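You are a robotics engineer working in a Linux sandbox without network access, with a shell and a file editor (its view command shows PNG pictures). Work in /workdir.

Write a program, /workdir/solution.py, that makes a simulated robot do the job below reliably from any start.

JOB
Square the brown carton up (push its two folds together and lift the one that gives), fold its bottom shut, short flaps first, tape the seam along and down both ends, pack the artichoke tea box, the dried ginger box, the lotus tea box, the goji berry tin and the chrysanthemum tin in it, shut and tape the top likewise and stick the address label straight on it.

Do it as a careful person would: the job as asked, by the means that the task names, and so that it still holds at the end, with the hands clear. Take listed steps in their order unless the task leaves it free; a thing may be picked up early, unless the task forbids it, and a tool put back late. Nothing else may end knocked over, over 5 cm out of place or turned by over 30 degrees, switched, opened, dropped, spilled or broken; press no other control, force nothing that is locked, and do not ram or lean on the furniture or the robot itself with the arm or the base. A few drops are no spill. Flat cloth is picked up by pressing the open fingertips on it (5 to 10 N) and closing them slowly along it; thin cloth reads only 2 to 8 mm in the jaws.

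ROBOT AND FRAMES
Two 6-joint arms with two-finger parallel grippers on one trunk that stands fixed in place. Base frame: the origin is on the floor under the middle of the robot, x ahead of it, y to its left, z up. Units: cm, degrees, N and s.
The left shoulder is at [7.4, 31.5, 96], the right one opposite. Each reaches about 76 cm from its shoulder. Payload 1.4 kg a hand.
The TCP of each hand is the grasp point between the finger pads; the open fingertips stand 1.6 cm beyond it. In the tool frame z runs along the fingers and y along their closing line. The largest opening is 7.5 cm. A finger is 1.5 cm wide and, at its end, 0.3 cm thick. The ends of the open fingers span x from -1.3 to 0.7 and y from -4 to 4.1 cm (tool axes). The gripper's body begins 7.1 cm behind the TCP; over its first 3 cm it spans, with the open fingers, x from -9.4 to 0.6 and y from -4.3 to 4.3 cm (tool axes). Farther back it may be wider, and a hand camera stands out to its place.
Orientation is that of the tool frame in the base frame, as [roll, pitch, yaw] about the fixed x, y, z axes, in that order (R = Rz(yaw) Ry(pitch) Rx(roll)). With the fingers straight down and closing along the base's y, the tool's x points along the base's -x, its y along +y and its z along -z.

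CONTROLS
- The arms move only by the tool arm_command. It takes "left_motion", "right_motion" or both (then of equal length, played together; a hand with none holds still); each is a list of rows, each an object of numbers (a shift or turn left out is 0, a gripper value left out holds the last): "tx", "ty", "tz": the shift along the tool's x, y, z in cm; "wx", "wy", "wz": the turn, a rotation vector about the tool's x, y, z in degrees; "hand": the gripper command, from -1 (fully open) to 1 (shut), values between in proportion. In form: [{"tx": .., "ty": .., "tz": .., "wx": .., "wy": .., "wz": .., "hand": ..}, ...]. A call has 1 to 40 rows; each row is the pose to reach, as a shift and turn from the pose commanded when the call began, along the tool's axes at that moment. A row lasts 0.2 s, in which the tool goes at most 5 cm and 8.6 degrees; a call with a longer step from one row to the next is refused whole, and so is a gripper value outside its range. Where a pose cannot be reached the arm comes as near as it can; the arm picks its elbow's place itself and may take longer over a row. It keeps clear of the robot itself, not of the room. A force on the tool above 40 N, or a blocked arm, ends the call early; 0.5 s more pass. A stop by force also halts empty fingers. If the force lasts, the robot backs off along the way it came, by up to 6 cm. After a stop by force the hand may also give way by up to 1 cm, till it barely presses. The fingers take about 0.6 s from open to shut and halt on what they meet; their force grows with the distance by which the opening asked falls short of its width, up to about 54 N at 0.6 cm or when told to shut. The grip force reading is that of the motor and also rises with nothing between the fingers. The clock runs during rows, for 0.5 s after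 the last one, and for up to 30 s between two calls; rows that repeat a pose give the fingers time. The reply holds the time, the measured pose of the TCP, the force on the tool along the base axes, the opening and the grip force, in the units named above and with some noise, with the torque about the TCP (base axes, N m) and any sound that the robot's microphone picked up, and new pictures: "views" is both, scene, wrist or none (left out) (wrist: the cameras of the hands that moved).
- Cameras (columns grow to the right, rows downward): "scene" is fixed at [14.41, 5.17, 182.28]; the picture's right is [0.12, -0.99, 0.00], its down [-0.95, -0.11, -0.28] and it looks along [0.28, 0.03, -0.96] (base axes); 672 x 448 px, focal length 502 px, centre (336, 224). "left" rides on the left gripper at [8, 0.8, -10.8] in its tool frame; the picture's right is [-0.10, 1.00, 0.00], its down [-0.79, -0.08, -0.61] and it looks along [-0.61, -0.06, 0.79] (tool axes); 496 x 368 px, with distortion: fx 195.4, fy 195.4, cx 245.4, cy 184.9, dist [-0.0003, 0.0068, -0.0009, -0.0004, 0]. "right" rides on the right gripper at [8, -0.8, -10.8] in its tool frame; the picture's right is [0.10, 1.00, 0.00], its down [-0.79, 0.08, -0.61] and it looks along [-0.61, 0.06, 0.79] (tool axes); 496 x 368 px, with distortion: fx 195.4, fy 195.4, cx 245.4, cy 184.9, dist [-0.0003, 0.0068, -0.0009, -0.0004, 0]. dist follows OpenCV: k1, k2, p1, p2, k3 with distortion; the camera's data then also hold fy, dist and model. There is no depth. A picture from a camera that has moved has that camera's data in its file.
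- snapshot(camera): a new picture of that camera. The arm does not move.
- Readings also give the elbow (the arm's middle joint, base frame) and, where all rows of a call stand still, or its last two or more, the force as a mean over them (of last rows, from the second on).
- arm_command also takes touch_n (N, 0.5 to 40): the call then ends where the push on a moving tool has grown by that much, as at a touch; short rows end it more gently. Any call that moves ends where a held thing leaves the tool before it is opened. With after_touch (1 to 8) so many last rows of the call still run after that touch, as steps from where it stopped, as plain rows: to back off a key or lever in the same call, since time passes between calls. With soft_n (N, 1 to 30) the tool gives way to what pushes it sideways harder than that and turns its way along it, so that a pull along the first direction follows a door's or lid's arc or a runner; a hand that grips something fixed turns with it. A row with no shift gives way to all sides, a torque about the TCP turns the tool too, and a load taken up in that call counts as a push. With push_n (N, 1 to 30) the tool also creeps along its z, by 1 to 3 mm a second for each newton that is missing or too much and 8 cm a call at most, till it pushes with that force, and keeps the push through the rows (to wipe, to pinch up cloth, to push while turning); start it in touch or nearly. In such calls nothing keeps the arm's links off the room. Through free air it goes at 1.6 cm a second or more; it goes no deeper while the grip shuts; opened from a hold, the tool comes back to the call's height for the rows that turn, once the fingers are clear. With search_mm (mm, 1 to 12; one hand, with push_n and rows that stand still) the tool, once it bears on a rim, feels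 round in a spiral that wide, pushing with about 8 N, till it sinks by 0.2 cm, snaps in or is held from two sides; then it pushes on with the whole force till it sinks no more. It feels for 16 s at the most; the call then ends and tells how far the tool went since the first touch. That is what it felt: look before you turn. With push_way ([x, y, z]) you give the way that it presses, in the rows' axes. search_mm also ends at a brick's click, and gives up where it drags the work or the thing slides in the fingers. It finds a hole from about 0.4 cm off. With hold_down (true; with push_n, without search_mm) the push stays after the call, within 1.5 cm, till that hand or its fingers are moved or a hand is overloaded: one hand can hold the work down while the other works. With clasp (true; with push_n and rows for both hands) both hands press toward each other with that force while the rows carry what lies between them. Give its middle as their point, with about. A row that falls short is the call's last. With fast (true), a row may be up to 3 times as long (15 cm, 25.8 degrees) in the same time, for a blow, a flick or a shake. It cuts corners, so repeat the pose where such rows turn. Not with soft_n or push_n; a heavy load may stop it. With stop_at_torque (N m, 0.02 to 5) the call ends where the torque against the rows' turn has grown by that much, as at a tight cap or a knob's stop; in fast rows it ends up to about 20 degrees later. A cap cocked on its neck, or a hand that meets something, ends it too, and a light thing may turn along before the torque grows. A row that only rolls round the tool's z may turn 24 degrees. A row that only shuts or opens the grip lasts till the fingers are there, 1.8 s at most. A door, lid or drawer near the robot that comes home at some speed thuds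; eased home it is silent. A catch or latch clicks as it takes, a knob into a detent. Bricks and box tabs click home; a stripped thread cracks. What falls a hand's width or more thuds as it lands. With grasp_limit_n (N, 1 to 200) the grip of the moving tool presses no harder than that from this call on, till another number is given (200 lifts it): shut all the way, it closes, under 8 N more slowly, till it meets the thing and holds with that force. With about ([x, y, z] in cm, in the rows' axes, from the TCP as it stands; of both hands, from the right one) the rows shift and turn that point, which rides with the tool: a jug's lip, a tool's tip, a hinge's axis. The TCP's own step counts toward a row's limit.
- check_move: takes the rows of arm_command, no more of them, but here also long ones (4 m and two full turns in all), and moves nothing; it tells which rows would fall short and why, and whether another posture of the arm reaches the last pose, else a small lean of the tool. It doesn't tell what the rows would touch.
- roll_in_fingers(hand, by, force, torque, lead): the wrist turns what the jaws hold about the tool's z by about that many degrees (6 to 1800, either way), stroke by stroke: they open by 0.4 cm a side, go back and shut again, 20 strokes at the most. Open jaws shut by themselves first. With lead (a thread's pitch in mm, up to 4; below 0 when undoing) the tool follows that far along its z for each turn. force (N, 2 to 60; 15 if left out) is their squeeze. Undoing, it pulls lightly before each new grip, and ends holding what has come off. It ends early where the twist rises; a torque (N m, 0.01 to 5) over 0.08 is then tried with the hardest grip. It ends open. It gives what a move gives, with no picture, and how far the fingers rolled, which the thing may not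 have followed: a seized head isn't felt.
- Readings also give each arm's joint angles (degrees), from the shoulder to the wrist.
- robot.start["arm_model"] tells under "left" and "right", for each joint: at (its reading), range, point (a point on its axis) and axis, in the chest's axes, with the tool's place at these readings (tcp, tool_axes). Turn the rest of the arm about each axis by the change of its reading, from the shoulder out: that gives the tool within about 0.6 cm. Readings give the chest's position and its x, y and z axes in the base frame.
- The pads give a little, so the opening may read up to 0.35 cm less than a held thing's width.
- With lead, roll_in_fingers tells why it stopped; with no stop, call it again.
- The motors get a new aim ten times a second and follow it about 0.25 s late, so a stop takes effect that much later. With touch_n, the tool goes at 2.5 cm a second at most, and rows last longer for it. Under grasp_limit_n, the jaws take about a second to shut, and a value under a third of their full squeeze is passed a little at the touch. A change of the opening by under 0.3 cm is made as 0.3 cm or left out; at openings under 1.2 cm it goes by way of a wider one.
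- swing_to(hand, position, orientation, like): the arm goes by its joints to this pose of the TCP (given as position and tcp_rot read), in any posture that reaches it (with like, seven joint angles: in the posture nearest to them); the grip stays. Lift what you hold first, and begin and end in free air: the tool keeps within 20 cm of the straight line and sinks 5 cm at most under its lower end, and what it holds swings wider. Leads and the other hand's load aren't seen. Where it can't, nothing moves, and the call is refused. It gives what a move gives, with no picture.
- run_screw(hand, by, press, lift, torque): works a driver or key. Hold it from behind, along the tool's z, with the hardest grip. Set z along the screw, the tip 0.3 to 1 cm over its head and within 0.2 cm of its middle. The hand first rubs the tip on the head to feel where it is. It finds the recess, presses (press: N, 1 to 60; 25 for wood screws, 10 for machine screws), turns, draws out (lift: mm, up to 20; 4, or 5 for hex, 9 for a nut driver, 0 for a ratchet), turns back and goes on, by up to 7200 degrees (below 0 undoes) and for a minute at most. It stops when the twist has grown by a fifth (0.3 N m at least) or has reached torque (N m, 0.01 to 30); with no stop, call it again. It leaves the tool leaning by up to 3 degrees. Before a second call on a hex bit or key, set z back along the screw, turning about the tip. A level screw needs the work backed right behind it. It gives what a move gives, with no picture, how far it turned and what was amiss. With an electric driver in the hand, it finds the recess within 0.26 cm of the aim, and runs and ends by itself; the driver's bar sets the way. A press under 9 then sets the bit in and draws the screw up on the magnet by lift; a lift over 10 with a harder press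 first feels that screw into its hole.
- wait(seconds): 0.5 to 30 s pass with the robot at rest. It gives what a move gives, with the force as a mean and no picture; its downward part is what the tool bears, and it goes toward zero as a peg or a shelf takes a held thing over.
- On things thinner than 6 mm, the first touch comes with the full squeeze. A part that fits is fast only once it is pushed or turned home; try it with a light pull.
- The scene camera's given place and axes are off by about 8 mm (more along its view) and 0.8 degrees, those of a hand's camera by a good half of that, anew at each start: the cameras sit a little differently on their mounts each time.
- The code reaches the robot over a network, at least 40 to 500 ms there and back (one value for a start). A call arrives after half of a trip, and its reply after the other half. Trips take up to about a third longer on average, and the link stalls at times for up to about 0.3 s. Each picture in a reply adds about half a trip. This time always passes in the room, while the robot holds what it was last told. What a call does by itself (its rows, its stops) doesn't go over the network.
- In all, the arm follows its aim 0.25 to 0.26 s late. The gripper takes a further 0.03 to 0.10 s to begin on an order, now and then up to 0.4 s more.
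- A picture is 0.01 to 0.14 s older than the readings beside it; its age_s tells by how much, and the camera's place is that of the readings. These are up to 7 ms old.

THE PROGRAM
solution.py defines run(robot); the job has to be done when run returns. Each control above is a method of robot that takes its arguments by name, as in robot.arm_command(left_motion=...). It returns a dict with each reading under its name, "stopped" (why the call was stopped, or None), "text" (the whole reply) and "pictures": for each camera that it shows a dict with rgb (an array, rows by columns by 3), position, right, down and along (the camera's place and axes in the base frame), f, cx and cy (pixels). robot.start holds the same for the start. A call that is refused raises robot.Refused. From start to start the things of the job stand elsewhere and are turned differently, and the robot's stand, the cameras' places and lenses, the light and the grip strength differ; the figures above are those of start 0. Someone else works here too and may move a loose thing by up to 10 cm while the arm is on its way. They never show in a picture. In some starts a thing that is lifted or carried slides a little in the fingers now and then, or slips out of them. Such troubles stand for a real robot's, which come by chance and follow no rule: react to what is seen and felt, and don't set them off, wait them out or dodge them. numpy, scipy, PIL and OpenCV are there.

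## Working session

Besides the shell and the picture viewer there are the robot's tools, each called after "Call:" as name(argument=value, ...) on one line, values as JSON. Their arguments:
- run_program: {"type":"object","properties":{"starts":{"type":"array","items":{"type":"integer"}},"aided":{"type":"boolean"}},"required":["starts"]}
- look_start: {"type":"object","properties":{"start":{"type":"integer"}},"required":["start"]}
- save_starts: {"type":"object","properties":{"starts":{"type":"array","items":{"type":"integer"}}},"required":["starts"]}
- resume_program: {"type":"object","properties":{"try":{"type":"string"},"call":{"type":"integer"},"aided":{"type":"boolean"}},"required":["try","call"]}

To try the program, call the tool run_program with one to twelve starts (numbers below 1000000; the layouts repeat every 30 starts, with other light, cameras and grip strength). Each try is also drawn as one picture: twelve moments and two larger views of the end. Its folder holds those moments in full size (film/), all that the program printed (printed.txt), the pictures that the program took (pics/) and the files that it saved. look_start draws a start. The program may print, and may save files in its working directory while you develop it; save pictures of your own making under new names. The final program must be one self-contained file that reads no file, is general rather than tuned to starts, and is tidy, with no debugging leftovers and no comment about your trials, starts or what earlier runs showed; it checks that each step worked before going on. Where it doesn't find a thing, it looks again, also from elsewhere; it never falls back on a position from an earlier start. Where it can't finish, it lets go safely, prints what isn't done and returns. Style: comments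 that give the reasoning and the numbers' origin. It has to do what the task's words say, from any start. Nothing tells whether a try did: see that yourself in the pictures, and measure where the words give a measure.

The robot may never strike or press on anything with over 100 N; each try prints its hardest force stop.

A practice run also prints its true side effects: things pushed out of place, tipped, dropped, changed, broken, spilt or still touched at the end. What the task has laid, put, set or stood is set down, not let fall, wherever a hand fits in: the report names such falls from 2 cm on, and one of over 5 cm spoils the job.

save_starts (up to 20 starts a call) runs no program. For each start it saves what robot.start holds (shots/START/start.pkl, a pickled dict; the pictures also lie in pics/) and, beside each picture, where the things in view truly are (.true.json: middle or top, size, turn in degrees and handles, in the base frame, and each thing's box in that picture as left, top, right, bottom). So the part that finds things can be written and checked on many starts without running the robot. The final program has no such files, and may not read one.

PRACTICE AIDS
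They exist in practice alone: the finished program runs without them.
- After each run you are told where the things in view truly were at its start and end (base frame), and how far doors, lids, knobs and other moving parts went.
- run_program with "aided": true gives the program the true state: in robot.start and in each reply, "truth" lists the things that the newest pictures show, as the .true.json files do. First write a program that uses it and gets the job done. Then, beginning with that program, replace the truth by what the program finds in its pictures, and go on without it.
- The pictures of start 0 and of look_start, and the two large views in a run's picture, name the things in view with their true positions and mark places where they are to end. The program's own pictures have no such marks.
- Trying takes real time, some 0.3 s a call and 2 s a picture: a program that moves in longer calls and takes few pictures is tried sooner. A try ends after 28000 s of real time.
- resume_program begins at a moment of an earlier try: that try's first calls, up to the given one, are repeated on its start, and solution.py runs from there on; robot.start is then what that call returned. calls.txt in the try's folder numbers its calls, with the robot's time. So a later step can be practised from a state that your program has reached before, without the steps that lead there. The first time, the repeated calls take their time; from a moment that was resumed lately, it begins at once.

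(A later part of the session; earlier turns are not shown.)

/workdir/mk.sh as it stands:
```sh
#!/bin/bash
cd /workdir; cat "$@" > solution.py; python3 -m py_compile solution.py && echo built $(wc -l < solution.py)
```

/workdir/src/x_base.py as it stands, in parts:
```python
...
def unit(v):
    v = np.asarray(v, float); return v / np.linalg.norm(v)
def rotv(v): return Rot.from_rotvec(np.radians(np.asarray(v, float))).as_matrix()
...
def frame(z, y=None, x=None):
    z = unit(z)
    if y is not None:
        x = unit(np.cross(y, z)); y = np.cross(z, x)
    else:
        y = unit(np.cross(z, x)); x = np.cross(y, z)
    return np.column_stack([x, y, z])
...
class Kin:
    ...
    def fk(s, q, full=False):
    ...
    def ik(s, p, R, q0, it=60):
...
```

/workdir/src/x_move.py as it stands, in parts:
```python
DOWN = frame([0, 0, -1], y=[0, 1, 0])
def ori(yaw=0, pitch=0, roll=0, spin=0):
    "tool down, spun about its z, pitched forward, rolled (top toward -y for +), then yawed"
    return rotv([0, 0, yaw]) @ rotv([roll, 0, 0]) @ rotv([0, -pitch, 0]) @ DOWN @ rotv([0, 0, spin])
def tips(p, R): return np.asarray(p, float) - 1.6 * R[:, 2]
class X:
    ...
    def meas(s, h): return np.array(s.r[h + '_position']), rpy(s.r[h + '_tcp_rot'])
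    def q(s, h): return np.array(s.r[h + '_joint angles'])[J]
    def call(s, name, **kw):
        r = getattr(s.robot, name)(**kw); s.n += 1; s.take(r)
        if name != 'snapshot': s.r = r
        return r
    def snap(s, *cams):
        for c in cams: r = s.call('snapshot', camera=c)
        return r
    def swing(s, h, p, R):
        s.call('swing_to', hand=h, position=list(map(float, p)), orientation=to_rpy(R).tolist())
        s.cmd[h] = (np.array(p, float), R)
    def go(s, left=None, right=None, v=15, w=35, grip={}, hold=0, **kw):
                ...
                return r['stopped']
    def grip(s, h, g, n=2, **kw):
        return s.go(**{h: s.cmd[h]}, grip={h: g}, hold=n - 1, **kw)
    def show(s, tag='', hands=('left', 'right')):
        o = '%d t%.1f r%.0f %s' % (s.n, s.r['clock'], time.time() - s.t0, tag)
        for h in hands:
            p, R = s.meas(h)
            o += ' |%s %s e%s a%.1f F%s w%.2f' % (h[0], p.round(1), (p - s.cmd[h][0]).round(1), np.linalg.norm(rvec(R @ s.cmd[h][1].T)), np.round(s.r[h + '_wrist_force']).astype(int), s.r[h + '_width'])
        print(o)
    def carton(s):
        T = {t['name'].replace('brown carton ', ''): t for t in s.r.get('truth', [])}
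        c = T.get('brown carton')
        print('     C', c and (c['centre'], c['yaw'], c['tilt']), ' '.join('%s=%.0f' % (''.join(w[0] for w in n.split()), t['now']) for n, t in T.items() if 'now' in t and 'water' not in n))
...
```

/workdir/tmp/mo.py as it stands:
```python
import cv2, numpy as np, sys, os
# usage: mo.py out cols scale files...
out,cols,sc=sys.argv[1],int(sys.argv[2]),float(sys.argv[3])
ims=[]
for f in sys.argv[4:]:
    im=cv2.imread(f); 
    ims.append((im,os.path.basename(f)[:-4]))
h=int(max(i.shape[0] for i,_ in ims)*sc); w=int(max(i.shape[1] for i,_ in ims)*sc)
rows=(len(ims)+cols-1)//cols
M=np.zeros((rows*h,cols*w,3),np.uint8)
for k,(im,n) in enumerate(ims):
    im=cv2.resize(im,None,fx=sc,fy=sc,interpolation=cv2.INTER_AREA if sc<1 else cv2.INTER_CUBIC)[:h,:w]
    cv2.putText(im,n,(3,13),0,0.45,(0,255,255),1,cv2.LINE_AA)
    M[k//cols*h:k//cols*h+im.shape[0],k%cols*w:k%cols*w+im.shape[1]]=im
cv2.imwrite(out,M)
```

```bash
cd /workdir
python3 - <<'E'
import re
s=open('/workdir/src/x_move.py').read()
s=s.replace("DOWN = frame","_LOG = open('log.txt', 'w'); _DAT = open('dat.jsonl', 'w')\ndef print(*a):\n    _LOG.write(' '.join(map(str, a)) + '\\n'); _LOG.flush()\nKP = np.array([80, 80, 80, 10, 10, 10.])\nDOWN = frame",1)
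s=s.replace("""        o = '%d t%.1f""","""        _DAT.write(json.dumps(dict(n=s.n, tag=tag, cmd={h: [s.cmd[h][0].tolist(), s.cmd[h][1].tolist()] for h in s.cmd}, r={k: v for k, v in s.r.items() if k not in ('pictures', 'text', 'arm_model')})) + '\\n'); _DAT.flush()
        o = '%d t%.1f""")
s=s.replace("""    def grip(s, h""","""    def load(s, h, pose, F):
        p, R = pose; q, e = s.K[h].ik(p, R, s.q(h)); p0, R0, P, A = s.K[h].fk(q, True)
        tau = np.cross(A, (p0 + 1.6 * R0[:, 2] - P) / 100) @ np.asarray(F, float)
        p1, R1 = s.K[h].fk(q + np.degrees(tau / KP))
        return p + p1 - p0, R1 @ R0.T @ R
    def grip(s, h""")
open('/workdir/src/x_move.py','w').write(s)
E
cat > exp/e4.py <<'E'
def run(robot):
    x = X(robot)
    cam = robot.start['pictures']['scene']['position']
    V = int(np.argmin([np.linalg.norm(cam - p) for p in ([20, 2, 185], [21, 40, 178], [6, 42, 210], [23, 37, 177])]))
    print('variant', V)
    c = np.array(x.T['brown carton']['centre']); c[2] = 74
    RL = ori(0, 18, -30)
    RR = ori(0, 22, [30, 30, 45, 15][V]); up = [0.6, 0.6, 0.2, 0.2][V]; lift = [0, 1.5, 1.5, 1.5][V]
    A = c + [-1.5, 11.3, 0]; C = c + [-1.5, -26.3, 0]
    L = lambda P, f=0: x.load('left', (tips(P, RL), RL), [0, -f, 0])
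    Rr = lambda P, f=0: x.load('right', (tips(P, RR), RR), [0, f, 0])
    x.swing('left', *L(A + [0, 1.2, 8])); x.swing('right', *Rr(C + [0, -1.2, 8]))
    x.go(left=L(A + [0, 1.2, 1.5]), right=Rr(C + [0, -1.2, 1.5]), grip=dict(left=1, right=1), hold=1); x.show('above')
    x.go(left=L(A + [0, 1.2, -2]), v=2.5, touch_n=5)
    x.go(right=Rr(C + [0, -1.2, -2]), v=2.5, touch_n=5); x.show('touch')
    A[2] = (x.meas('left')[0] + 1.6 * RL[:, 2])[2] + .1; C[2] = (x.meas('right')[0] + 1.6 * RR[:, 2])[2] + up + .3
    x.go(left=L(A + [0, 1.2, 0]), right=Rr(C + [0, -1.2, 0]), v=3); x.show('up')
    x.go(left=L(A, 2), right=Rr(C, 2), v=3); x.show('at'); x.carton()
    x.go(left=L(A, 6), right=Rr(C, 6), v=6); x.show('6'); x.carton()
    x.snap('left', 'right')
    for f in (10, 14, 18, 22, 26, 30):
        x.go(left=L(A, f), right=Rr(C + [0, 0, lift], f), v=6); x.show('f%d' % f); x.carton()
        if x.T['back wall']['now'] < 172: break
    x.snap('right', 'scene')
    if x.T['back wall']['now'] > 172: return
    B = C + [0, 15.2, 0]
    for th in (35, 50, 70, 90):
        if th < 180 - x.T['back wall']['now']: continue
        sh = np.array([0, -max(0, th - 30) / 60 * 7, 0])
        P = B + sh + 15.2 * np.array([0, -math.cos(math.radians(th)), math.sin(math.radians(th))]) + [0, 0, -th / 90 * 1]
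        RL = ori(0, 18, -30 - th / 9)
        x.go(left=L(A + sh, 4), right=Rr(P, 4), v=8); x.show('th%d' % th); x.carton()
    x.snap('scene')
    x.go(right=(x.cmd['right'][0] + [0, -4, 0], None), v=8); x.show('off'); x.carton()
    x.go(right=(x.cmd['right'][0] + [0, -6, 2], None), v=8); x.show('off'); x.carton()
    x.call('wait', seconds=1); x.snap('scene'); x.show(); x.carton()
E
./mk.sh src/x_base.py src/x_move.py exp/e4.py
```

```text
built 168
```

Call:
run_program(starts=[29,27,26,12], aided=true)

```text
start 29: the program ran to its end; ended at 18 s after 18 calls; force stops 0; side effects: hp box back is still touched; hp box left is still touched; picture: runs/006_start29/film.png
truly, at the start (base frame, cm): brown carton middle [46.8, 1.0, 74.2], turned -90.0 degrees; artichoke tea box middle [65.0, 31.5, 76.8], turned -90.0 degrees; brown carton inside top [42.3, 1.0, 81.8], turned -90.0 degrees; dried ginger box middle [57.6, 31.5, 76.8], turned -90.0 degrees; lotus tea box middle [50.2, 31.5, 76.8], turned -90.0 degrees; goji berry tin middle [62.8, 20.7, 76.8], turned -90.0 degrees; chrysanthemum tin middle [52.8, 20.7, 76.8], turned -90.0 degrees; address label middle [57.7, -31.5, 81.5], turned -90.0 degrees; brown carton right bottom flap middle [38.3, -17.5, 74.4], turned to -0.0 degrees (shut 90.0, open 0.0); brown carton back bottom flap middle [37.9, -14.0, 75.1], turned to 0.0 degrees (shut 90.0, open 0.0); label feeder middle [60.3, -31.5, 77.7], turned -90.0 degrees; red tape gun middle [39.3, 29.0, 76.9], turned -90.0 degrees; brown carton back wall middle [46.8, -14.0, 75.1], turned to 178.0 degrees (shut 90.0, open 0.0); water cooler cool paddle middle [64.3, 59.5, 80.1], turned to -0.0 degrees (shut 0.0, open 22.0); water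 cooler cold paddle middle [64.3, 70.5, 80.1], turned to -0.0 degrees (shut 0.0, open 22.0); brown carton back top flap middle [55.7, -14.0, 75.1], turned to 0.0 degrees (shut 90.0, open 0.0)
truly, at the end (base frame, cm): brown carton middle [46.9, 1.1, 74.3], turned -91.0 degrees; artichoke tea box middle [65.0, 31.5, 76.8], turned -90.0 degrees; brown carton inside top [42.4, 1.1, 81.9], turned -91.0 degrees; dried ginger box middle [57.6, 31.5, 76.8], turned -90.0 degrees; lotus tea box middle [50.2, 31.5, 76.8], turned -90.0 degrees; goji berry tin middle [62.8, 20.7, 76.8], turned -90.0 degrees; chrysanthemum tin middle [52.8, 20.7, 76.8], turned -90.0 degrees; address label middle [57.7, -31.5, 81.5], turned -90.0 degrees; brown carton left wall middle [46.9, 4.6, 74.9], turned to 2.1 degrees (shut 90.0, open 0.0); brown carton right wall middle [46.7, -17.4, 74.4], turned to 2.1 degrees (shut 90.0, open 0.0); brown carton left bottom flap middle [38.4, 4.7, 74.9], turned to 0.0 degrees (shut 90.0, open 0.0); brown carton right bottom flap middle [38.2, -17.3, 74.4], turned to -0.0 degrees (shut 90.0, open 0.0); brown carton back wall middle [46.7, -13.9, 75.1], turned to 177.9 degrees (shut 90.0, open 0.0); brown carton back bottom flap middle [37.9, -13.8, 75.1], turned to 0.0 degrees (shut 90.0, open 0.0); brown carton front bottom flap middle [38.0, 1.2, 74.3], turned to 0.0 degrees (shut 90.0, open 0.0); brown carton left top flap middle [55.4, 4.5, 74.9], turned to 0.0 degrees (shut 90.0, open 0.0)
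truly, parts that move: brown carton right bottom flap turns from 90 (shut) to 0 (open) degrees: -0 at the start, -0 to -0 on the way, -0 at the end; brown carton back bottom flap turns from 90 (shut) to 0 (open) degrees: 0 at the start, 0 to 0 on the way, 0 at the end; brown carton back wall turns from 90 (shut) to 0 (open) degrees: 178 at the start, 177.9 to 178 on the way, 177.9 at the end; water cooler cool paddle turns from 0 (shut) to 22 (open) degrees: -0 at the start, -0 to -0 on the way, -0 at the end; water cooler cold paddle turns from 0 (shut) to 22 (open) degrees: -0 at the start, -0 to -0 on the way, -0 at the end; brown carton back top flap turns from 90 (shut) to 0 (open) degrees: 0 at the start, 0 to 0 on the way, 0 at the end; brown carton left wall turns from 90 (shut) to 0 (open) degrees: 2 at the start, 2 to 2.1 on the way, 2.1 at the end; brown carton left bottom flap turns from 90 (shut) to 0 (open) degrees: 0 at the start, 0 to 0 on the way, 0 at the end

start 27: the program ran to its end; ended at 19 s after 18 calls; force stops 0; side effects: none; picture: runs/006_start27/film.png
truly, at the start (base frame, cm): brown carton middle [46.8, 1.0, 74.2], turned -90.0 degrees; artichoke tea box middle [65.0, 31.5, 76.8], turned -90.0 degrees; brown carton inside top [42.3, 1.0, 81.8], turned -90.0 degrees; dried ginger box middle [57.6, 31.5, 76.8], turned -90.0 degrees; lotus tea box middle [50.2, 31.5, 76.8], turned -90.0 degrees; goji berry tin middle [62.8, 20.7, 76.8], turned -90.0 degrees; chrysanthemum tin middle [52.8, 20.7, 76.8], turned -90.0 degrees; address label middle [57.7, -31.5, 81.5], turned -90.0 degrees; brown carton back bottom flap middle [37.9, -14.0, 75.1], turned to 0.0 degrees (shut 90.0, open 0.0); brown carton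 front bottom flap middle [37.9, 1.0, 74.2], turned to 0.0 degrees (shut 90.0, open 0.0); brown carton back wall middle [46.8, -14.0, 75.1], turned to 178.0 degrees (shut 90.0, open 0.0); brown carton left bottom flap middle [38.3, 4.5, 74.8], turned to 0.0 degrees (shut 90.0, open 0.0); brown carton left wall middle [46.8, 4.5, 74.8], turned to 2.0 degrees (shut 90.0, open 0.0); brown carton back top flap middle [55.7, -14.0, 75.1], turned to 0.0 degrees (shut 90.0, open 0.0); brown carton front top flap middle [55.7, 1.0, 74.2], turned to 0.0 degrees (shut 90.0, open 0.0); brown carton left top flap middle [55.3, 4.5, 74.8], turned to 0.0 degrees (shut 90.0, open 0.0)
truly, at the end (base frame, cm): brown carton middle [47.2, 2.5, 74.2], turned -92.0 degrees; artichoke tea box middle [65.0, 31.5, 76.8], turned -90.0 degrees; brown carton inside top [42.7, 2.7, 81.8], turned -92.0 degrees; dried ginger box middle [57.6, 31.5, 76.8], turned -90.0 degrees; lotus tea box middle [50.2, 31.5, 76.8], turned -90.0 degrees; goji berry tin middle [62.8, 20.7, 76.8], turned -90.0 degrees; chrysanthemum tin middle [52.8, 20.7, 76.8], turned -90.0 degrees; address label middle [57.7, -31.5, 81.5], turned -90.0 degrees; brown carton back bottom flap middle [37.7, -12.1, 75.1], turned to 0.0 degrees (shut 90.0, open 0.0); brown carton front bottom flap middle [38.3, 2.8, 74.2], turned to 0.0 degrees (shut 90.0, open 0.0); brown carton right bottom flap middle [38.0, -15.7, 74.4], turned to -0.0 degrees (shut 90.0, open 0.0); brown carton left bottom flap middle [38.8, 6.3, 74.8], turned to 0.0 degrees (shut 90.0, open 0.0); brown carton left wall middle [47.3, 6.0, 74.8], turned to 2.0 degrees (shut 90.0, open 0.0); brown carton back wall middle [46.6, -12.5, 75.1], turned to 178.0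 degrees (shut 90.0, open 0.0); brown carton right wall middle [46.5, -16.0, 74.4], turned to 2.0 degrees (shut 90.0, open 0.0); brown carton left top flap middle [55.8, 5.7, 74.8], turned to 0.0 degrees (shut 90.0, open 0.0)
truly, parts that move: brown carton back bottom flap turns from 90 (shut) to 0 (open) degrees: 0 at the start, 0 to 0 on the way, 0 at the end; brown carton front bottom flap turns from 90 (shut) to 0 (open) degrees: 0 at the start, 0 to 0 on the way, 0 at the end; brown carton back wall turns from 90 (shut) to 0 (open) degrees: 178 at the start, 178 to 178 on the way, 178 at the end; brown carton left bottom flap turns from 90 (shut) to 0 (open) degrees: 0 at the start, 0 to 0 on the way, 0 at the end; brown carton left wall turns from 90 (shut) to 0 (open) degrees: 2 at the start, 2 to 2 on the way, 2 at the end; brown carton back top flap turns from 90 (shut) to 0 (open) degrees: 0 at the start, 0 to 0 on the way, 0 at the end; brown carton front top flap turns from 90 (shut) to 0 (open) degrees: 0 at the start, 0 to 0 on the way, 0 at the end; brown carton left top flap turns from 90 (shut) to 0 (open) degrees: 0 at the start, 0 to 0 on the way, 0 at the end

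start 26: the program ran to its end; ended at 31 s after 26 calls; force stops 1, the hardest at 40 N; side effects: hp box left is still touched; picture: runs/006_start26/film.png
truly, at the start (base frame, cm): brown carton middle [46.8, 1.0, 74.2], turned -90.0 degrees; artichoke tea box middle [65.0, 31.5, 76.8], turned -90.0 degrees; brown carton inside top [42.3, 1.0, 81.8], turned -90.0 degrees; dried ginger box middle [57.6, 31.5, 76.8], turned -90.0 degrees; lotus tea box middle [50.2, 31.5, 76.8], turned -90.0 degrees; goji berry tin middle [62.8, 20.7, 76.8], turned -90.0 degrees; chrysanthemum tin middle [52.8, 20.7, 76.8], turned -90.0 degrees; address label middle [57.7, -31.5, 81.5], turned -90.0 degrees; brown carton front bottom flap middle [37.9, 1.0, 74.2], turned to 0.0 degrees (shut 90.0, open 0.0); brown carton left bottom flap middle [38.3, 4.5, 74.8], turned to 0.0 degrees (shut 90.0, open 0.0); brown carton back bottom flap middle [37.9, -14.0, 75.1], turned to 0.0 degrees (shut 90.0, open 0.0); brown carton left wall middle [46.8, 4.5, 74.8], turned to 2.0 degrees (shut 90.0, open 0.0); brown carton back wall middle [46.8, -14.0, 75.1], turned to 178.0 degrees (shut 90.0, open 0.0); brown carton left top flap middle [55.3, 4.5, 74.8], turned to 0.0 degrees (shut 90.0, open 0.0); brown carton front top flap middle [55.7, 1.0, 74.2], turned to 0.0 degrees (shut 90.0, open 0.0); brown carton back top flap middle [55.7, -14.0, 75.1], turned to 0.0 degrees (shut 90.0, open 0.0)
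truly, at the end (base frame, cm): brown carton middle [45.6, -6.5, 74.2], turned -90.0 degrees; artichoke tea box middle [65.0, 31.5, 76.8], turned -90.0 degrees; brown carton inside top [41.1, -6.5, 81.9], turned -90.0 degrees; dried ginger box middle [57.6, 31.5, 76.8], turned -90.0 degrees; lotus tea box middle [50.2, 31.5, 76.8], turned -90.0 degrees; goji berry tin middle [62.8, 20.7, 76.8], turned -90.0 degrees; chrysanthemum tin middle [52.8, 20.7, 76.8], turned -90.0 degrees; address label middle [57.7, -31.5, 81.5], turned -90.0 degrees; brown carton left wall middle [45.6, -0.9, 79.6], turned to 43.0 degrees (shut 90.0, open 0.0); brown carton left bottom flap middle [37.1, -0.9, 79.6], turned to -0.0 degrees (shut 90.0, open 0.0); brown carton back wall middle [45.6, -17.5, 84.8], turned to 137.0 degrees (shut 90.0, open 0.0); brown carton left top flap middle [54.1, -0.8, 79.7], turned to -0.0 degrees (shut 90.0, open 0.0); brown carton back bottom flap middle [36.7, -17.5, 84.8], turned to -0.0 degrees (shut 90.0, open 0.0); brown carton right wall middle [45.7, -23.1, 79.4], turned to 43.0 degrees (shut 90.0, open 0.0); brown carton front bottom flap middle [36.7, -6.6, 74.2], turned to 0.1 degrees (shut 90.0, open 0.0); brown carton right bottom flap middle [37.2, -23.2, 79.3], turned to -0.0 degrees (shut 90.0, open 0.0)
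truly, parts that move: brown carton front bottom flap turns from 90 (shut) to 0 (open) degrees: 0 at the start, 0 to 0.1 on the way, 0.1 at the end; brown carton left bottom flap turns from 90 (shut) to 0 (open) degrees: 0 at the start, 0 to 0 on the way, -0 at the end; brown carton back bottom flap turns from 90 (shut) to 0 (open) degrees: 0 at the start, 0 to 0 on the way, -0 at the end; brown carton left wall turns from 90 (shut) to 0 (open) degrees: 2 at the start, 2 to 96.4 on the way, 43 at the end; brown carton back wall turns from 90 (shut) to 0 (open) degrees: 178 at the start, 83.6 to 178 on the way, 137 at the end; brown carton left top flap turns from 90 (shut) to 0 (open) degrees: 0 at the start, 0 to 0 on the way, -0 at the end; brown carton front top flap turns from 90 (shut) to 0 (open) degrees: 0 at the start, 0 to 0 on the way, 0 at the end; brown carton back top flap turns from 90 (shut) to 0 (open) degrees: 0 at the start, 0 to 0 on the way, 0 at the end

start 12: the program ran to its end; ended at 20 s after 18 calls; force stops 0; side effects: none; picture: runs/006_start12/film.png
truly, at the start (base frame, cm): brown carton middle [46.8, 1.1, 74.2], turned -90.0 degrees; artichoke tea box middle [65.0, 31.5, 76.8], turned -90.0 degrees; brown carton inside top [42.3, 1.1, 81.8], turned -90.0 degrees; dried ginger box middle [57.6, 31.5, 76.8], turned -90.0 degrees; lotus tea box middle [50.2, 31.5, 76.8], turned -90.0 degrees; goji berry tin middle [62.8, 20.7, 76.8], turned -90.0 degrees; chrysanthemum tin middle [52.8, 20.7, 76.8], turned -90.0 degrees; address label middle [57.6, -30.8, 81.5], turned -84.0 degrees; brown carton front bottom flap middle [37.9, 1.1, 74.2], turned to 0.0 degrees (shut 90.0, open 0.0); brown carton left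 bottom flap middle [38.3, 4.6, 74.8], turned to 0.0 degrees (shut 90.0, open 0.0); brown carton back bottom flap middle [37.9, -13.9, 75.1], turned to 0.0 degrees (shut 90.0, open 0.0); brown carton left wall middle [46.7, 4.6, 74.8], turned to 2.0 degrees (shut 90.0, open 0.0); brown carton back wall middle [46.8, -13.9, 75.1], turned to 178.0 degrees (shut 90.0, open 0.0); red tape gun middle [39.3, 29.0, 76.9], turned -90.0 degrees; brown carton left top flap middle [55.2, 4.6, 74.8], turned to 0.0 degrees (shut 90.0, open 0.0); brown carton front top flap middle [55.6, 1.1, 74.2], turned to 0.0 degrees (shut 90.0, open 0.0)
truly, at the end (base frame, cm): brown carton middle [47.5, 3.9, 74.2], turned -93.0 degrees; artichoke tea box middle [65.0, 31.5, 76.8], turned -90.0 degrees; brown carton inside top [43.0, 4.2, 81.8], turned -93.0 degrees; dried ginger box middle [57.6, 31.5, 76.8], turned -90.0 degrees; lotus tea box middle [50.2, 31.5, 76.8], turned -90.0 degrees; goji berry tin middle [62.8, 20.7, 76.8], turned -90.0 degrees; chrysanthemum tin middle [52.8, 20.7, 76.8], turned -90.0 degrees; address label middle [57.6, -30.8, 81.5], turned -84.0 degrees; brown carton back bottom flap middle [37.8, -10.6, 75.1], turned to 0.0 degrees (shut 90.0, open 0.0); brown carton front bottom flap middle [38.6, 4.4, 74.2], turned to 0.0 degrees (shut 90.0, open 0.0); brown carton back wall middle [46.7, -11.1, 75.1], turned to 178.0 degrees (shut 90.0, open 0.0); brown carton left bottom flap middle [39.2, 7.9, 74.8], turned to 0.0 degrees (shut 90.0, open 0.0); brown carton left wall middle [47.6, 7.4, 74.8], turned to 2.0 degrees (shut 90.0, open 0.0); brown carton back top flap middle [55.5, -11.5, 75.1], turned to 0.0 degrees (shut 90.0, open 0.0); brown carton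 front top flap middle [56.3, 3.5, 74.2], turned to 0.0 degrees (shut 90.0, open 0.0); brown carton left top flap middle [56.1, 7.0, 74.8], turned to 0.0 degrees (shut 90.0, open 0.0)
truly, parts that move: brown carton front bottom flap turns from 90 (shut) to 0 (open) degrees: 0 at the start, 0 to 0 on the way, 0 at the end; brown carton left bottom flap turns from 90 (shut) to 0 (open) degrees: 0 at the start, 0 to 0 on the way, 0 at the end; brown carton back bottom flap turns from 90 (shut) to 0 (open) degrees: 0 at the start, 0 to 0 on the way, 0 at the end; brown carton left wall turns from 90 (shut) to 0 (open) degrees: 2 at the start, 2 to 2 on the way, 2 at the end; brown carton back wall turns from 90 (shut) to 0 (open) degrees: 178 at the start, 178 to 178 on the way, 178 at the end; brown carton left top flap turns from 90 (shut) to 0 (open) degrees: 0 at the start, 0 to 0 on the way, 0 at the end; brown carton front top flap turns from 90 (shut) to 0 (open) degrees: 0 at the start, 0 to 0 on the way, 0 at the end; brown carton back top flap turns from 90 (shut) to 0 (open) degrees: 0 at the start, 0 to 0 on the way, 0 at the end
```

```bash
cd /workdir; for d in $(ls -d runs/* | tail -4); do echo $d; grep -v STOP $d/log.txt | awk '/^     C/{printf " %s %s %s %s %s", $2,$3,$4,$5,$6; for(i=7;i<=NF;i++) if($i~/^bw/) printf " %s",$i; next}{printf "\n%s",$0}' | sed 's/ w0.00//g; s/^[0-9]* t[0-9.]* r[0-9]* //' | grep -vE "^(above|at|up|f14|f22)" | cut -c1-170; done
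```

```text
runs/006_start12

variant 3
touch |l [44.8 14.3 75.6] e[-0.1  0.  -0. ] a0.4 F[ 0 -1  1] |r [ 44.9 -27.   75.3] e[0. 0. 0.] a0.0 F[0 0 0]
6 |l [44.2 10.7 76.8] e[-0.3  0.1 -0.2] a1.1 F[-4  2  0] |r [ 44.2 -23.   76. ] e[-0.1 -0.3 -0.3] a1.2 F[-2  0 -1] ([47.1, 3.5, 74.2], -92.0, 0) bw=178
f10 |l [44.2  9.1 77.7] e[-0.1  0.1 -0.1] a0.8 F[ 1  1 -1] |r [ 43.8 -21.   77.9] e[-0.1 -0.2 -0.4] a0.7 F[-2  0  0] ([47.5, 3.9, 74.2], -93.0, 0) bw=178
f18 |l [43.2  6.  79.4] e[-0.2  0.2 -0.3] a1.1 F[-4  0  1] |r [ 42.7 -17.4  79.2] e[-0.2 -0.2 -0.2] a0.8 F[-4  0  0] ([47.5, 3.9, 74.2], -93.0, 0) bw=178
f26 |l [42.1  3.4 81.4] e[-0.   0.4 -0.4] a1.1 F[-1 -1  2] |r [ 41.4 -14.1  80.8] e[-0.1 -0.1 -0.1] a0.6 F[ 1 -1  2] ([47.5, 3.9, 74.2], -93.0, 0) bw=178
f30 |l [41.5  2.  82.4] e[ 0.1  0.3 -0.4] a1.0 F[1 0 2] |r [ 40.6 -12.4  81.7] e[-0.1 -0.  -0.1] a0.5 F[0 0 0] ([47.5, 3.9, 74.2], -93.0, 0) bw=178
runs/006_start26

variant 2
touch |l [44.8 14.1 75.8] e[-0.  0.  0.] a0.4 F[0 0 0] |r [ 44.7 -27.7  75.5] e[0. 0. 0.] a0.0 F[0 0 0]
6 |l [44.5 12.7 76.1] e[-0.   2.2 -1. ] a5.0 F[-1  6  0] |r [ 44.5 -26.   75.8] e[ 0.9 -1.8 -0.9] a5.3 F[ 0 -5 -1] ([47.0, 1.3, 74.3], -91.0, 0) bw=178
f10 |l [44.6 12.5 76.2] e[ 0.3  3.7 -1.8] a8.8 F[-1  8 -2] |r [ 44.5 -25.8  77.2] e[ 1.6 -3.1 -1.6] a8.9 F[  2 -10  -1] ([47.0, 1.3, 74.7], -91.0, 2) bw=178
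f18 |l [44.6 12.3 76.2] e[ 1.2  6.6 -3.7] a16.5 F[-2 17  0] |r [ 44.4 -25.5  77.4] e[ 3.  -5.4 -2.6] a16.1 F[  2 -16  -1] ([47.0, 1.4, 74.7], -91.0, 2) bw=178
f26 |l [44.6 12.  76.3] e[ 2.5  9.2 -5.7] a24.3 F[-2 24 -2] |r [ 44.4 -25.1  77.9] e[ 4.5 -7.3 -3.6] a22.8 F[  1 -24   0] ([47.0, 1.4, 74.2], -91.0, 0) bw=170
th35 |l [44.7 12.6 75.9] e[ 0.1  1.7 -0.8] a5.0 F[-2  3  1] |r [ 44.7 -24.2  84. ] e[ 0.7 -1.4 -0.8] a3.8 F[-3 -4  1] ([47.1, 1.0, 74.7], -91.0, 3) bw=153
th50 |l [45.  12.  75.7] e[ 0.4  2.8 -1. ] a6.0 F[ 3  6 -1] |r [ 44.9 -23.3  87. ] e[ 0.8 -1.5 -0.6] a4.3 F[ 1 -5  0] ([47.2, 0.7, 75.3], -91.0, 6) bw=148
   >> ['stops so far: 1, the hardest at 40 N']
th70 |l [45.2 10.6 75.9] e[0. 0. 0.] a0.0 F[-2  2  0] |r [ 45.  -21.8  88.7] e[0. 0. 0.] a0.0 F[-1 -1  0] ([46.8, -1.2, 74.5], -90.0, 1) bw=125
   >> ['stops so far: 1, the hardest at 40 N']
th90 |l [44.5  5.9 75.8] e[-0.1  1.2 -0.9] a3.3 F[-1  3 -2] |r [ 44.3 -16.7  90.9] e[0.2 0.1 0.1] a0.3 F[ 2 -2  0] ([46.1, -5.8, 74.3], -90.0, 1) bw=84
   >> ['stops so far: 1, the hardest at 40 N']
off |l [44.2  5.5 76. ] e[-0.5  0.8 -0.8] a2.1 F[-1  2  1] |r [ 44.  -20.3  90.7] e[-0.1  0.5 -0.1] a0.8 F[-3  0  0] ([45.9, -6.2, 74.4], -89.0, 1) bw=95
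   >> ['stops so far: 1, the hardest at 40 N']
off |l [43.9  5.3 76.1] e[-0.7  0.6 -0.6] a1.8 F[-1  2  0] |r [ 43.9 -26.1  92.6] e[-0.2  0.6 -0.1] a1.3 F[-4  2 -1] ([45.6, -6.5, 74.2], -90.0, 0) bw=137
 |l [44.   5.3 76.1] e[-0.7  0.6 -0.6] a1.8 F[-1  2  1] |r [ 43.9 -26.1  92.7] e[-0.2  0.7 -0.1] a1.3 F[-2  1  0] ([45.6, -6.5, 74.2], -90.0, 0) bw=137
runs/006_start27

variant 1
touch |l [44.9 14.1 75.6] e[-0. -0.  0.] a0.0 F[0 0 0] |r [ 44.9 -27.3  75.9] e[0. 0. 0.] a0.0 F[0 0 0]
6 |l [44.5 11.1 76.7] e[-0.1  0.6 -0.3] a1.1 F[-1  1  0] |r [ 44.  -24.1  77.1] e[ 0.2 -0.6 -0.5] a1.8 F[ 0 -1  0] ([47.2, 2.5, 74.2], -92.0, 0) bw=178
f10 |l [44.1  9.2 77.6] e[-0.1  0.3 -0.2] a0.8 F[-1  0 -2] |r [ 43.2 -22.   79.2] e[-0.  -0.2 -0.4] a0.5 F[0 0 0] ([47.2, 2.5, 74.2], -92.0, 0) bw=178
f18 |l [43.4  5.9 79.5] e[ 0.   0.2 -0.2] a0.6 F[1 0 0] |r [ 41.8 -18.8  80.6] e[ 0.1 -0.1 -0.2] a0.5 F[1 0 0] ([47.2, 2.5, 74.2], -92.0, 0) bw=178
f26 |l [42.   3.2 81.3] e[-0.1  0.4 -0.5] a0.7 F[-2  1  1] |r [ 40.3 -16.1  82.2] e[ 0.2 -0.1 -0.2] a0.7 F[ 1 -1  0] ([47.2, 2.5, 74.2], -92.0, 0) bw=178
f30 |l [41.3  1.7 82.3] e[-0.1  0.2 -0.5] a0.6 F[-3  1  0] |r [ 39.3 -14.8  83.1] e[-0.  -0.1 -0.1] a0.3 F[-2  0  1] ([47.2, 2.5, 74.2], -92.0, 0) bw=178
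runs/006_start29

variant 0
touch |l [44.8 14.1 75.8] e[-0.1  0.  -0. ] a0.2 F[0 0 1] |r [ 44.8 -27.4  75.4] e[0. 0. 0.] a0.0 F[1 0 0]
6 |l [44.6 12.6 76.2] e[ 0.   2.1 -1. ] a4.9 F[-1  6  0] |r [ 44.3 -25.5  76.2] e[ 0.5 -2.1 -0.8] a5.0 F[-3 -3  0] ([46.9, 1.1, 74.3], -90.0, 0) bw=178
f10 |l [44.6 12.4 76.2] e[ 0.3  3.6 -1.9] a8.8 F[-1  9  1] |r [ 44.3 -25.4  76.3] e[ 1.1 -3.6 -1.3] a9.1 F[  4 -10  -3] ([46.9, 1.1, 74.2], -91.0, 0) bw=178
f18 |l [44.6 12.2 76.3] e[ 1.2  6.6 -3.7] a16.4 F[ 4 14 -3] |r [ 44.2 -25.2  76.4] e[ 2.5 -6.5 -2.5] a17.1 F[  2 -16  -2] ([46.9, 1.1, 74.2], -91.0, 0) bw=178
f26 |l [44.6 12.  76.3] e[ 2.4  9.1 -5.7] a24.1 F[ 2 24 -1] |r [ 44.1 -25.   76.4] e[ 4. -9. -4.] a25.2 F[  2 -25   0] ([46.9, 1.1, 74.2], -91.0, 0) bw=178
f30 |l [44.6 11.9 76.4] e[ 3.2 10.3 -6.6] a28.1 F[ 5 27 -2] |r [ 44.  -24.8  76.4] e[  4.8 -10.1  -4.9] a29.1 F[  1 -29   2] ([46.9, 1.1, 74.2], -91.0, 0) bw=178
```

```bash
cd /workdir; grep -n STOP runs/006_start26/log.txt; cat runs/006_start26/calls.txt | sed -n '14,26p' | tr '\n' ';'; cat > tmp/rect.py <<'E'
import sys; sys.path.insert(0,'/workdir/src')
from x_base import *
def load(f):
    p=json.load(open(f[:-4]+'.json')); p['bgr']=cv2.imread(f); return p
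def rect(p,z,x0,x1,y0,y1,s):
    X,Y=np.meshgrid(np.arange(x1,x0,-1/s),np.arange(y1,y0,-1/s),indexing='ij')
    P=np.stack([X,Y,np.full_like(X,z)],-1)-p['position']
    d=P@np.array(p['along']); u=P@np.array(p['right'])/d*p['f']+p['cx']; v=P@np.array(p['down'])/d*p['f']+p['cy']
    return cv2.remap(p['bgr'],u.astype('f4')-.5,v.astype('f4')-.5,cv2.INTER_CUBIC)
def grid(im,x1,y1,s,step=2):
    im=im.copy()
    for x in range(int(x1),int(x1-im.shape[0]/s),-1):
        if x%step==0: r=int((x1-x)*s); im[r,::3]=(255,255,0); cv2.putText(im,str(x),(0,r),0,.35,(0,255,255))
    for y in range(int(y1),int(y1-im.shape[1]/s),-1):
        if y%step==0: c=int((y1-y)*s); im[::3,c]=(255,255,0); cv2.putText(im,str(y),(c,10),0,.35,(0,255,255))
    return im
if __name__=='__main__':
    a=grid(rect(load('/workdir/shots/12/pics/000_scene.png'),79.7,31,48,11,47,30),48,47,30)
    b=grid(rect(load('/workdir/runs/003_start0/pics/002_left.png'),79.7,31,48,16,52,30),48,47,30)
    cv2.imwrite('/workdir/tmp/a.png',np.vstack([a,b]))
E
python3 tmp/rect.py
```

```text
3:   STOP stopped in row 5 (left hand): the force on the tool changed by as much as was asked; the c
4:   STOP stopped in row 5 (right hand): the force on the tool changed by as much as was asked; the 
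26:   STOP stopped in row 3 (left hand): the force on the tool passed its limit at 40 N (the readings
14 17.4 s arm_command;15 18.6 s arm_command;16 18.9 s snapshot;17 19.2 s snapshot;18 21.5 s arm_command;19 22.6 s arm_command;20 24.0 s arm_command;21 25.6 s arm_command;22 25.8 s snapshot;23 27.3 s arm_command;24 28.8 s arm_command;25 30.5 s wait;26 30.8 s snapshot;
```

View /workdir/tmp/a.png

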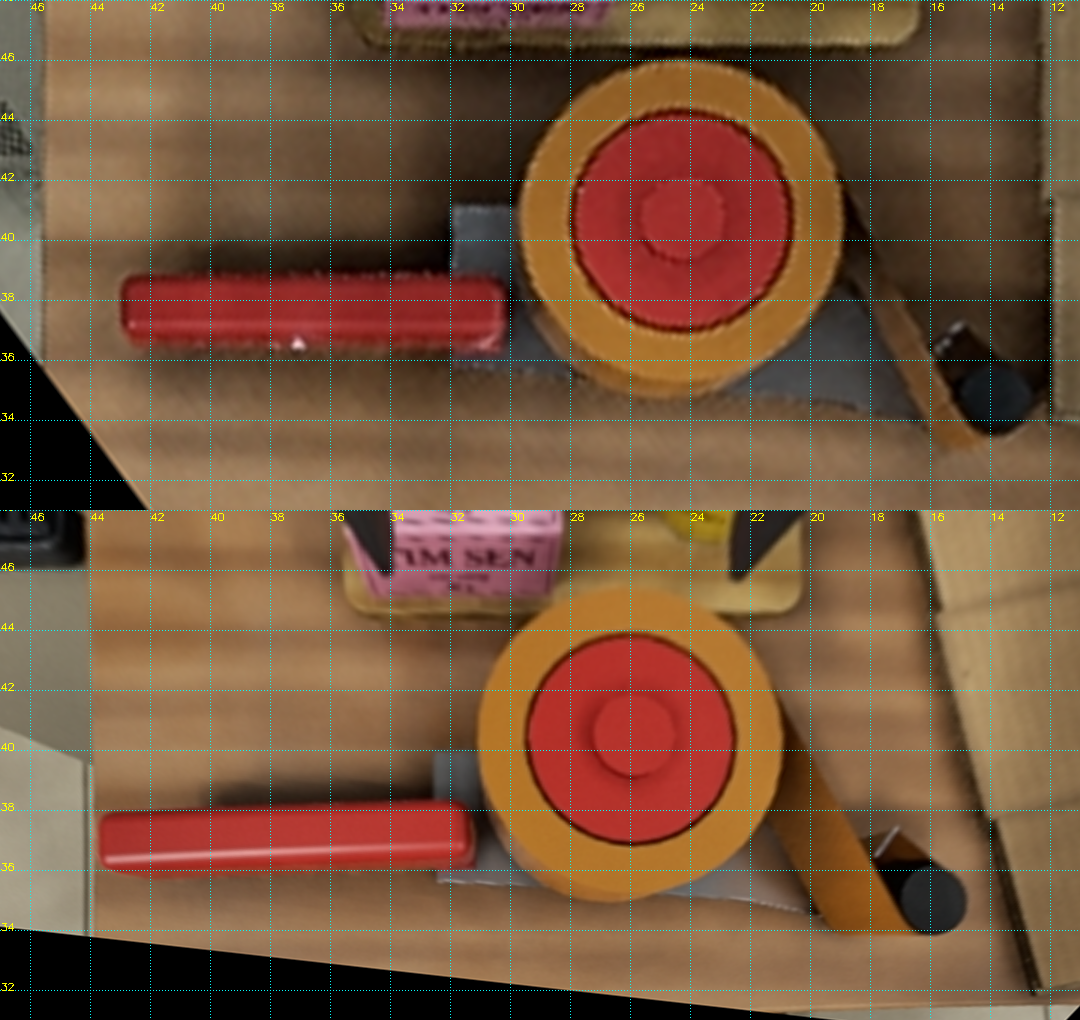

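```bash
cd /workdir
cat > exp/e5.py <<'E'
def camlook(h, pos, target, down):
    "tool pose that puts the hand camera at pos, looking at target"
    sg = 1 if h == 'left' else -1
    Rc = np.column_stack([unit([-0.10 * sg, 1, 0]), unit([-0.79, -0.08 * sg, -0.61]), unit([-0.61, -0.06 * sg, 0.79])])
    u, _, vt = np.linalg.svd(Rc); Rc = u @ vt
    R = frame(np.array(target, float) - pos, y=down) @ Rc.T
    return np.array(pos, float) - R @ [8, 0.8 * sg, -10.8], R
def trys(x, h, p, R):
    try: x.swing(h, p, R); return True
    except x.robot.Refused as e: print('refused', str(e)[:200]); x.n += 1
def gun(x):
    t = x.T['red tape gun']; print('     G', t['centre'], t['yaw'], t['tilt'], t['handles'], [n for n in x.T if 'tape' in n])
def EA(x):
    c = np.array(x.T['brown carton']['centre']); c[2] = 74
    RL = ori(0, 18, -30); RR = ori(0, 22, 45)
    A = c + [-1.5, 11.3, 0]; C = c + [-1.5, -26.3, 0]
    L = lambda P, f=0: x.load('left', (tips(P, RL), RL), [0, -f, 0])
    Rr = lambda P, f=0: x.load('right', (tips(P, RR), RR), [0, f, 0])
    x.swing('left', *L(A + [0, 1.2, 8])); x.swing('right', *Rr(C + [0, -1.2, 8]))
    x.go(left=L(A + [0, 1.2, 1.5]), right=Rr(C + [0, -1.2, 1.5]), grip=dict(left=1, right=1), hold=1)
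    x.go(left=L(A + [0, 1.2, -2]), v=2.5, touch_n=5)
    x.go(right=Rr(C + [0, -1.2, -2]), v=2.5, touch_n=5); x.show('touch')
    A[2] = (x.meas('left')[0] + 1.6 * RL[:, 2])[2] + .1; C[2] = (x.meas('right')[0] + 1.6 * RR[:, 2])[2] + .5
    x.go(left=L(A + [0, 1.2, 0]), right=Rr(C + [0, -1.2, 0]), v=3)
    x.go(left=L(A, 2), right=Rr(C, 2), v=3)
    x.go(left=L(A, 6), right=Rr(C, 6), v=6)
    x.snap('left', 'right')
    for f in (10, 18, 22, 26, 30):
        x.go(left=L(A, f), right=Rr(C + [0, 0, 1.5], f), v=6); x.show('f%d' % f); x.carton()
        if x.T['back wall']['now'] < 172: break
    if x.T['back wall']['now'] > 172: return
    B = C + [0, 15.2, 0]
    arc = lambda th, r=15.2: r * np.array([0, -math.cos(math.radians(th)), math.sin(math.radians(th))])
    for th in (35, 55, 70):
        x.go(left=L(A, 4), right=Rr(B + arc(th), 4), v=8); x.show('th%d' % th); x.carton()
    x.go(right=Rr(B + arc(30, 19)), v=8); x.show('rel'); x.carton()
    x.go(left=L(A + [0, -2, 14]), v=15); x.show('rel'); x.carton()
    c = np.array(x.T['brown carton']['centre']); c[2] = 74
    RP = ori(0, 62, 0); P = c + [-11.2, -6, 0.35]
    x.go(left=[L(A + [-14, 0, 16]), (tips(P + [-7, 0, 4], RP), RP), (tips(P + [0, 0, 1.2], RP), RP)], v=15); x.show('pin0'); x.carton()
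    x.go(left=x.load('left', (tips(P, RP), RP), [0, 0, -10]), v=5); x.show('pin'); x.carton(); x.snap('scene', 'left')
    B = c + [0, -11, 0.35]
    for top in (90, 120, 145):
        W = []
        for th in range(40, top + 1, 10 if top != 145 else 15):
            R = ori(0, 22, min(45, 110 - th)); W.append((tips(B + arc(th + 2, 13.5) + arc(th - 90, 0.5), R), R))
        x.go(right=W, v=15); x.show('to%d' % top); x.carton()
        x.go(right=W[::-1] + [(W[0][0] + [0, -3, -1], W[0][1])], v=15); x.show('back'); x.carton()
    x.call('wait', seconds=3); x.carton(); x.snap('scene')
    print('MARK', x.n, {h: [x.cmd[h][0].tolist(), x.cmd[h][1].tolist()] for h in x.cmd})
def EB(x):
    R = ori(90, 0, 0); H = np.array([37.6, 32.6, 76.6])
    x.swing('left', H + [0, 0, 10], R); x.snap('left')
    x.go(left=(H, R), v=10); x.show('at'); gun(x)
    x.grip('left', 1, 3); x.show('grip'); gun(x)
    x.go(left=(H + [0, 0, 12], R), v=10); x.show('lift'); gun(x); x.snap('scene')
    RP = ori(20, 30, 0); P = np.array([46, -20, 75.2])
    x.swing('right', tips(P + [0, 0, 3], RP), RP); x.go(right=x.load('right', (tips(P, RP), RP), [0, 0, -12]), grip=dict(right=1), v=5)
    def G(roller, phi):
        R = rotv([-phi, 0, 0]) @ ori(0, 90, 0)   # phi>0: handle leans toward +y
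        return np.array(roller, float) - R @ [17.7, 0, 0] + R @ [0, -3.1, 0], R
    x.go(left=[(H + [2, -6, 22], ori(45, 45, 0)), G([47, -4, 82], 20)], v=15); x.show('over'); gun(x); x.snap('scene', 'right')
    x.go(left=G([47, -4, 72], 20), v=2.5, touch_n=5); x.show('touch'); gun(x)
    z = x.meas('left')[0][2] - G([0, 0, 0], 20)[0][2]; print('z', z)
    x.go(left=G([47, -4, z - 1.0], 20), v=5); x.show('press'); gun(x); x.snap('right')
    for y in (0, 4, 8):
        x.go(left=G([47, y, z - 1.0], 20), v=5); x.show('draw'); gun(x); x.carton()
    x.snap('scene', 'right')
    x.go(left=G([47, 11, z + 3], 20), v=5); x.show('up'); gun(x); x.snap('right')
    for phi in (-10, -35, -60):
        x.go(left=G([47, 11 - phi / 15, z + 4 - phi / 30], phi), v=8); x.show('tip'); gun(x); x.snap('right')
    x.go(left=G([47, 16, z + 14], -40), v=8); x.show('away'); gun(x); x.snap('scene', 'right')
def EC(x):
    for h, s in (('left', 1), ('right', -1)):
        for pos, tg, dn in (([32, 8, 108], [52, 0, 74], [1, 0, 0]), ([25, 25, 100], [55, 5, 74], [1, 0, 0]), ([45, 25, 100], [48, 0, 74], [0, -1, 0]), ([30, -5, 92], [58, 0, 76], [1, 0, 0]), ([40, 12, 98], [52, 0, 74], [1, -.6, 0]), ([28, 15, 112], [50, 10, 74], [1, .7, 0])):
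            m = np.array([1, s, 1])
            if trys(x, h, *camlook(h, pos * m, tg * m, dn * m)): x.show('cal', [h]); x.snap(h)
        trys(x, h, [28, 42 * s, 98], ori(0, 10, 0))
    x.snap('scene')
    T = np.array([42, -6, 96.])
    trys(x, 'left', *camlook('left', T + [-1, 22, 4], T + [3, 0, 9], [0, 0, 1]))
    trys(x, 'right', T, ori(0, 0, 0)); x.show('look'); x.snap('left')
    x.grip('right', 1, 3); x.snap('left')
    trys(x, 'right', T, ori(90, 0, 0)); x.show('look'); x.snap('left')
    x.grip('right', -1, 3); x.snap('left')
def ED(x):
    t = x.T['address label']; R = ori(t['yaw'] + 90, 90, 0, 90); d = R[:, 2]
    E = np.array(t['centre']) - 5.7 * d
    lab = lambda: print('     L', x.T['address label'])
    x.grip('right', 0, 2)
    x.swing('right', E - 8 * d + [0, 0, 6], R); x.go(right=(E - 5 * d, R), v=10); x.show('pre'); x.snap('right')
    x.go(right=(E + 0.2 * d, R), v=5); x.show('at'); x.snap('right'); lab()
    x.grip('right', 1, 3); x.show('grip'); lab()
    for k in (2, 5, 10):
        x.go(right=(E - k * d + [0, 0, 0.3 * k], R), v=5); x.show('pull'); lab()
    x.snap('right', 'scene')
    R2 = ori(20, 65, 0, 90); P = np.array([42, -12, 78.])
    x.go(right=[(E - 10 * d + [0, 0, 9], R), (P + [0, 0, 10], R2)], v=10); x.show('carry'); lab(); x.snap('right')
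    x.go(right=(P + [0, 0, 3], R2), v=5); x.show('down'); lab(); x.snap('right')
    x.go(right=(P + [0, 0, -1.2], R2), v=5); x.show('down'); lab(); x.snap('right')
    x.grip('right', 0.6, 3); x.show('open'); lab()
    x.go(right=(P + [-5, -2, 0], R2), v=5); x.show('back'); lab(); x.snap('right', 'scene')
def run(robot):
    x = X(robot)
    cam = robot.start['pictures']['scene']['position']
    V = int(np.argmin([np.linalg.norm(cam - p) for p in ([20, 2, 185], [21, 40, 178], [6, 42, 210], [23, 37, 177])]))
    [EB, EC, EA, ED][V](x)
E
./mk.sh src/x_base.py src/x_move.py exp/e5.py; python3 - <<'E'
import sys; sys.path.insert(0,'/workdir/src')
import os; os.chdir('/workdir/tmp')
exec(open('/workdir/solution.py').read())
import builtins; print=builtins.print
R=ori(90,0,0); print(R.round(2)); print((rotv([-20,0,0])@ori(0,90,0)).round(2))
E
```

```text
built 239
[[-0. -1.  0.]
 [-1.  0.  0.]
 [ 0.  0. -1.]]
[[-0.    0.    1.  ]
 [-0.34  0.94 -0.  ]
 [-0.94 -0.34 -0.  ]]
```

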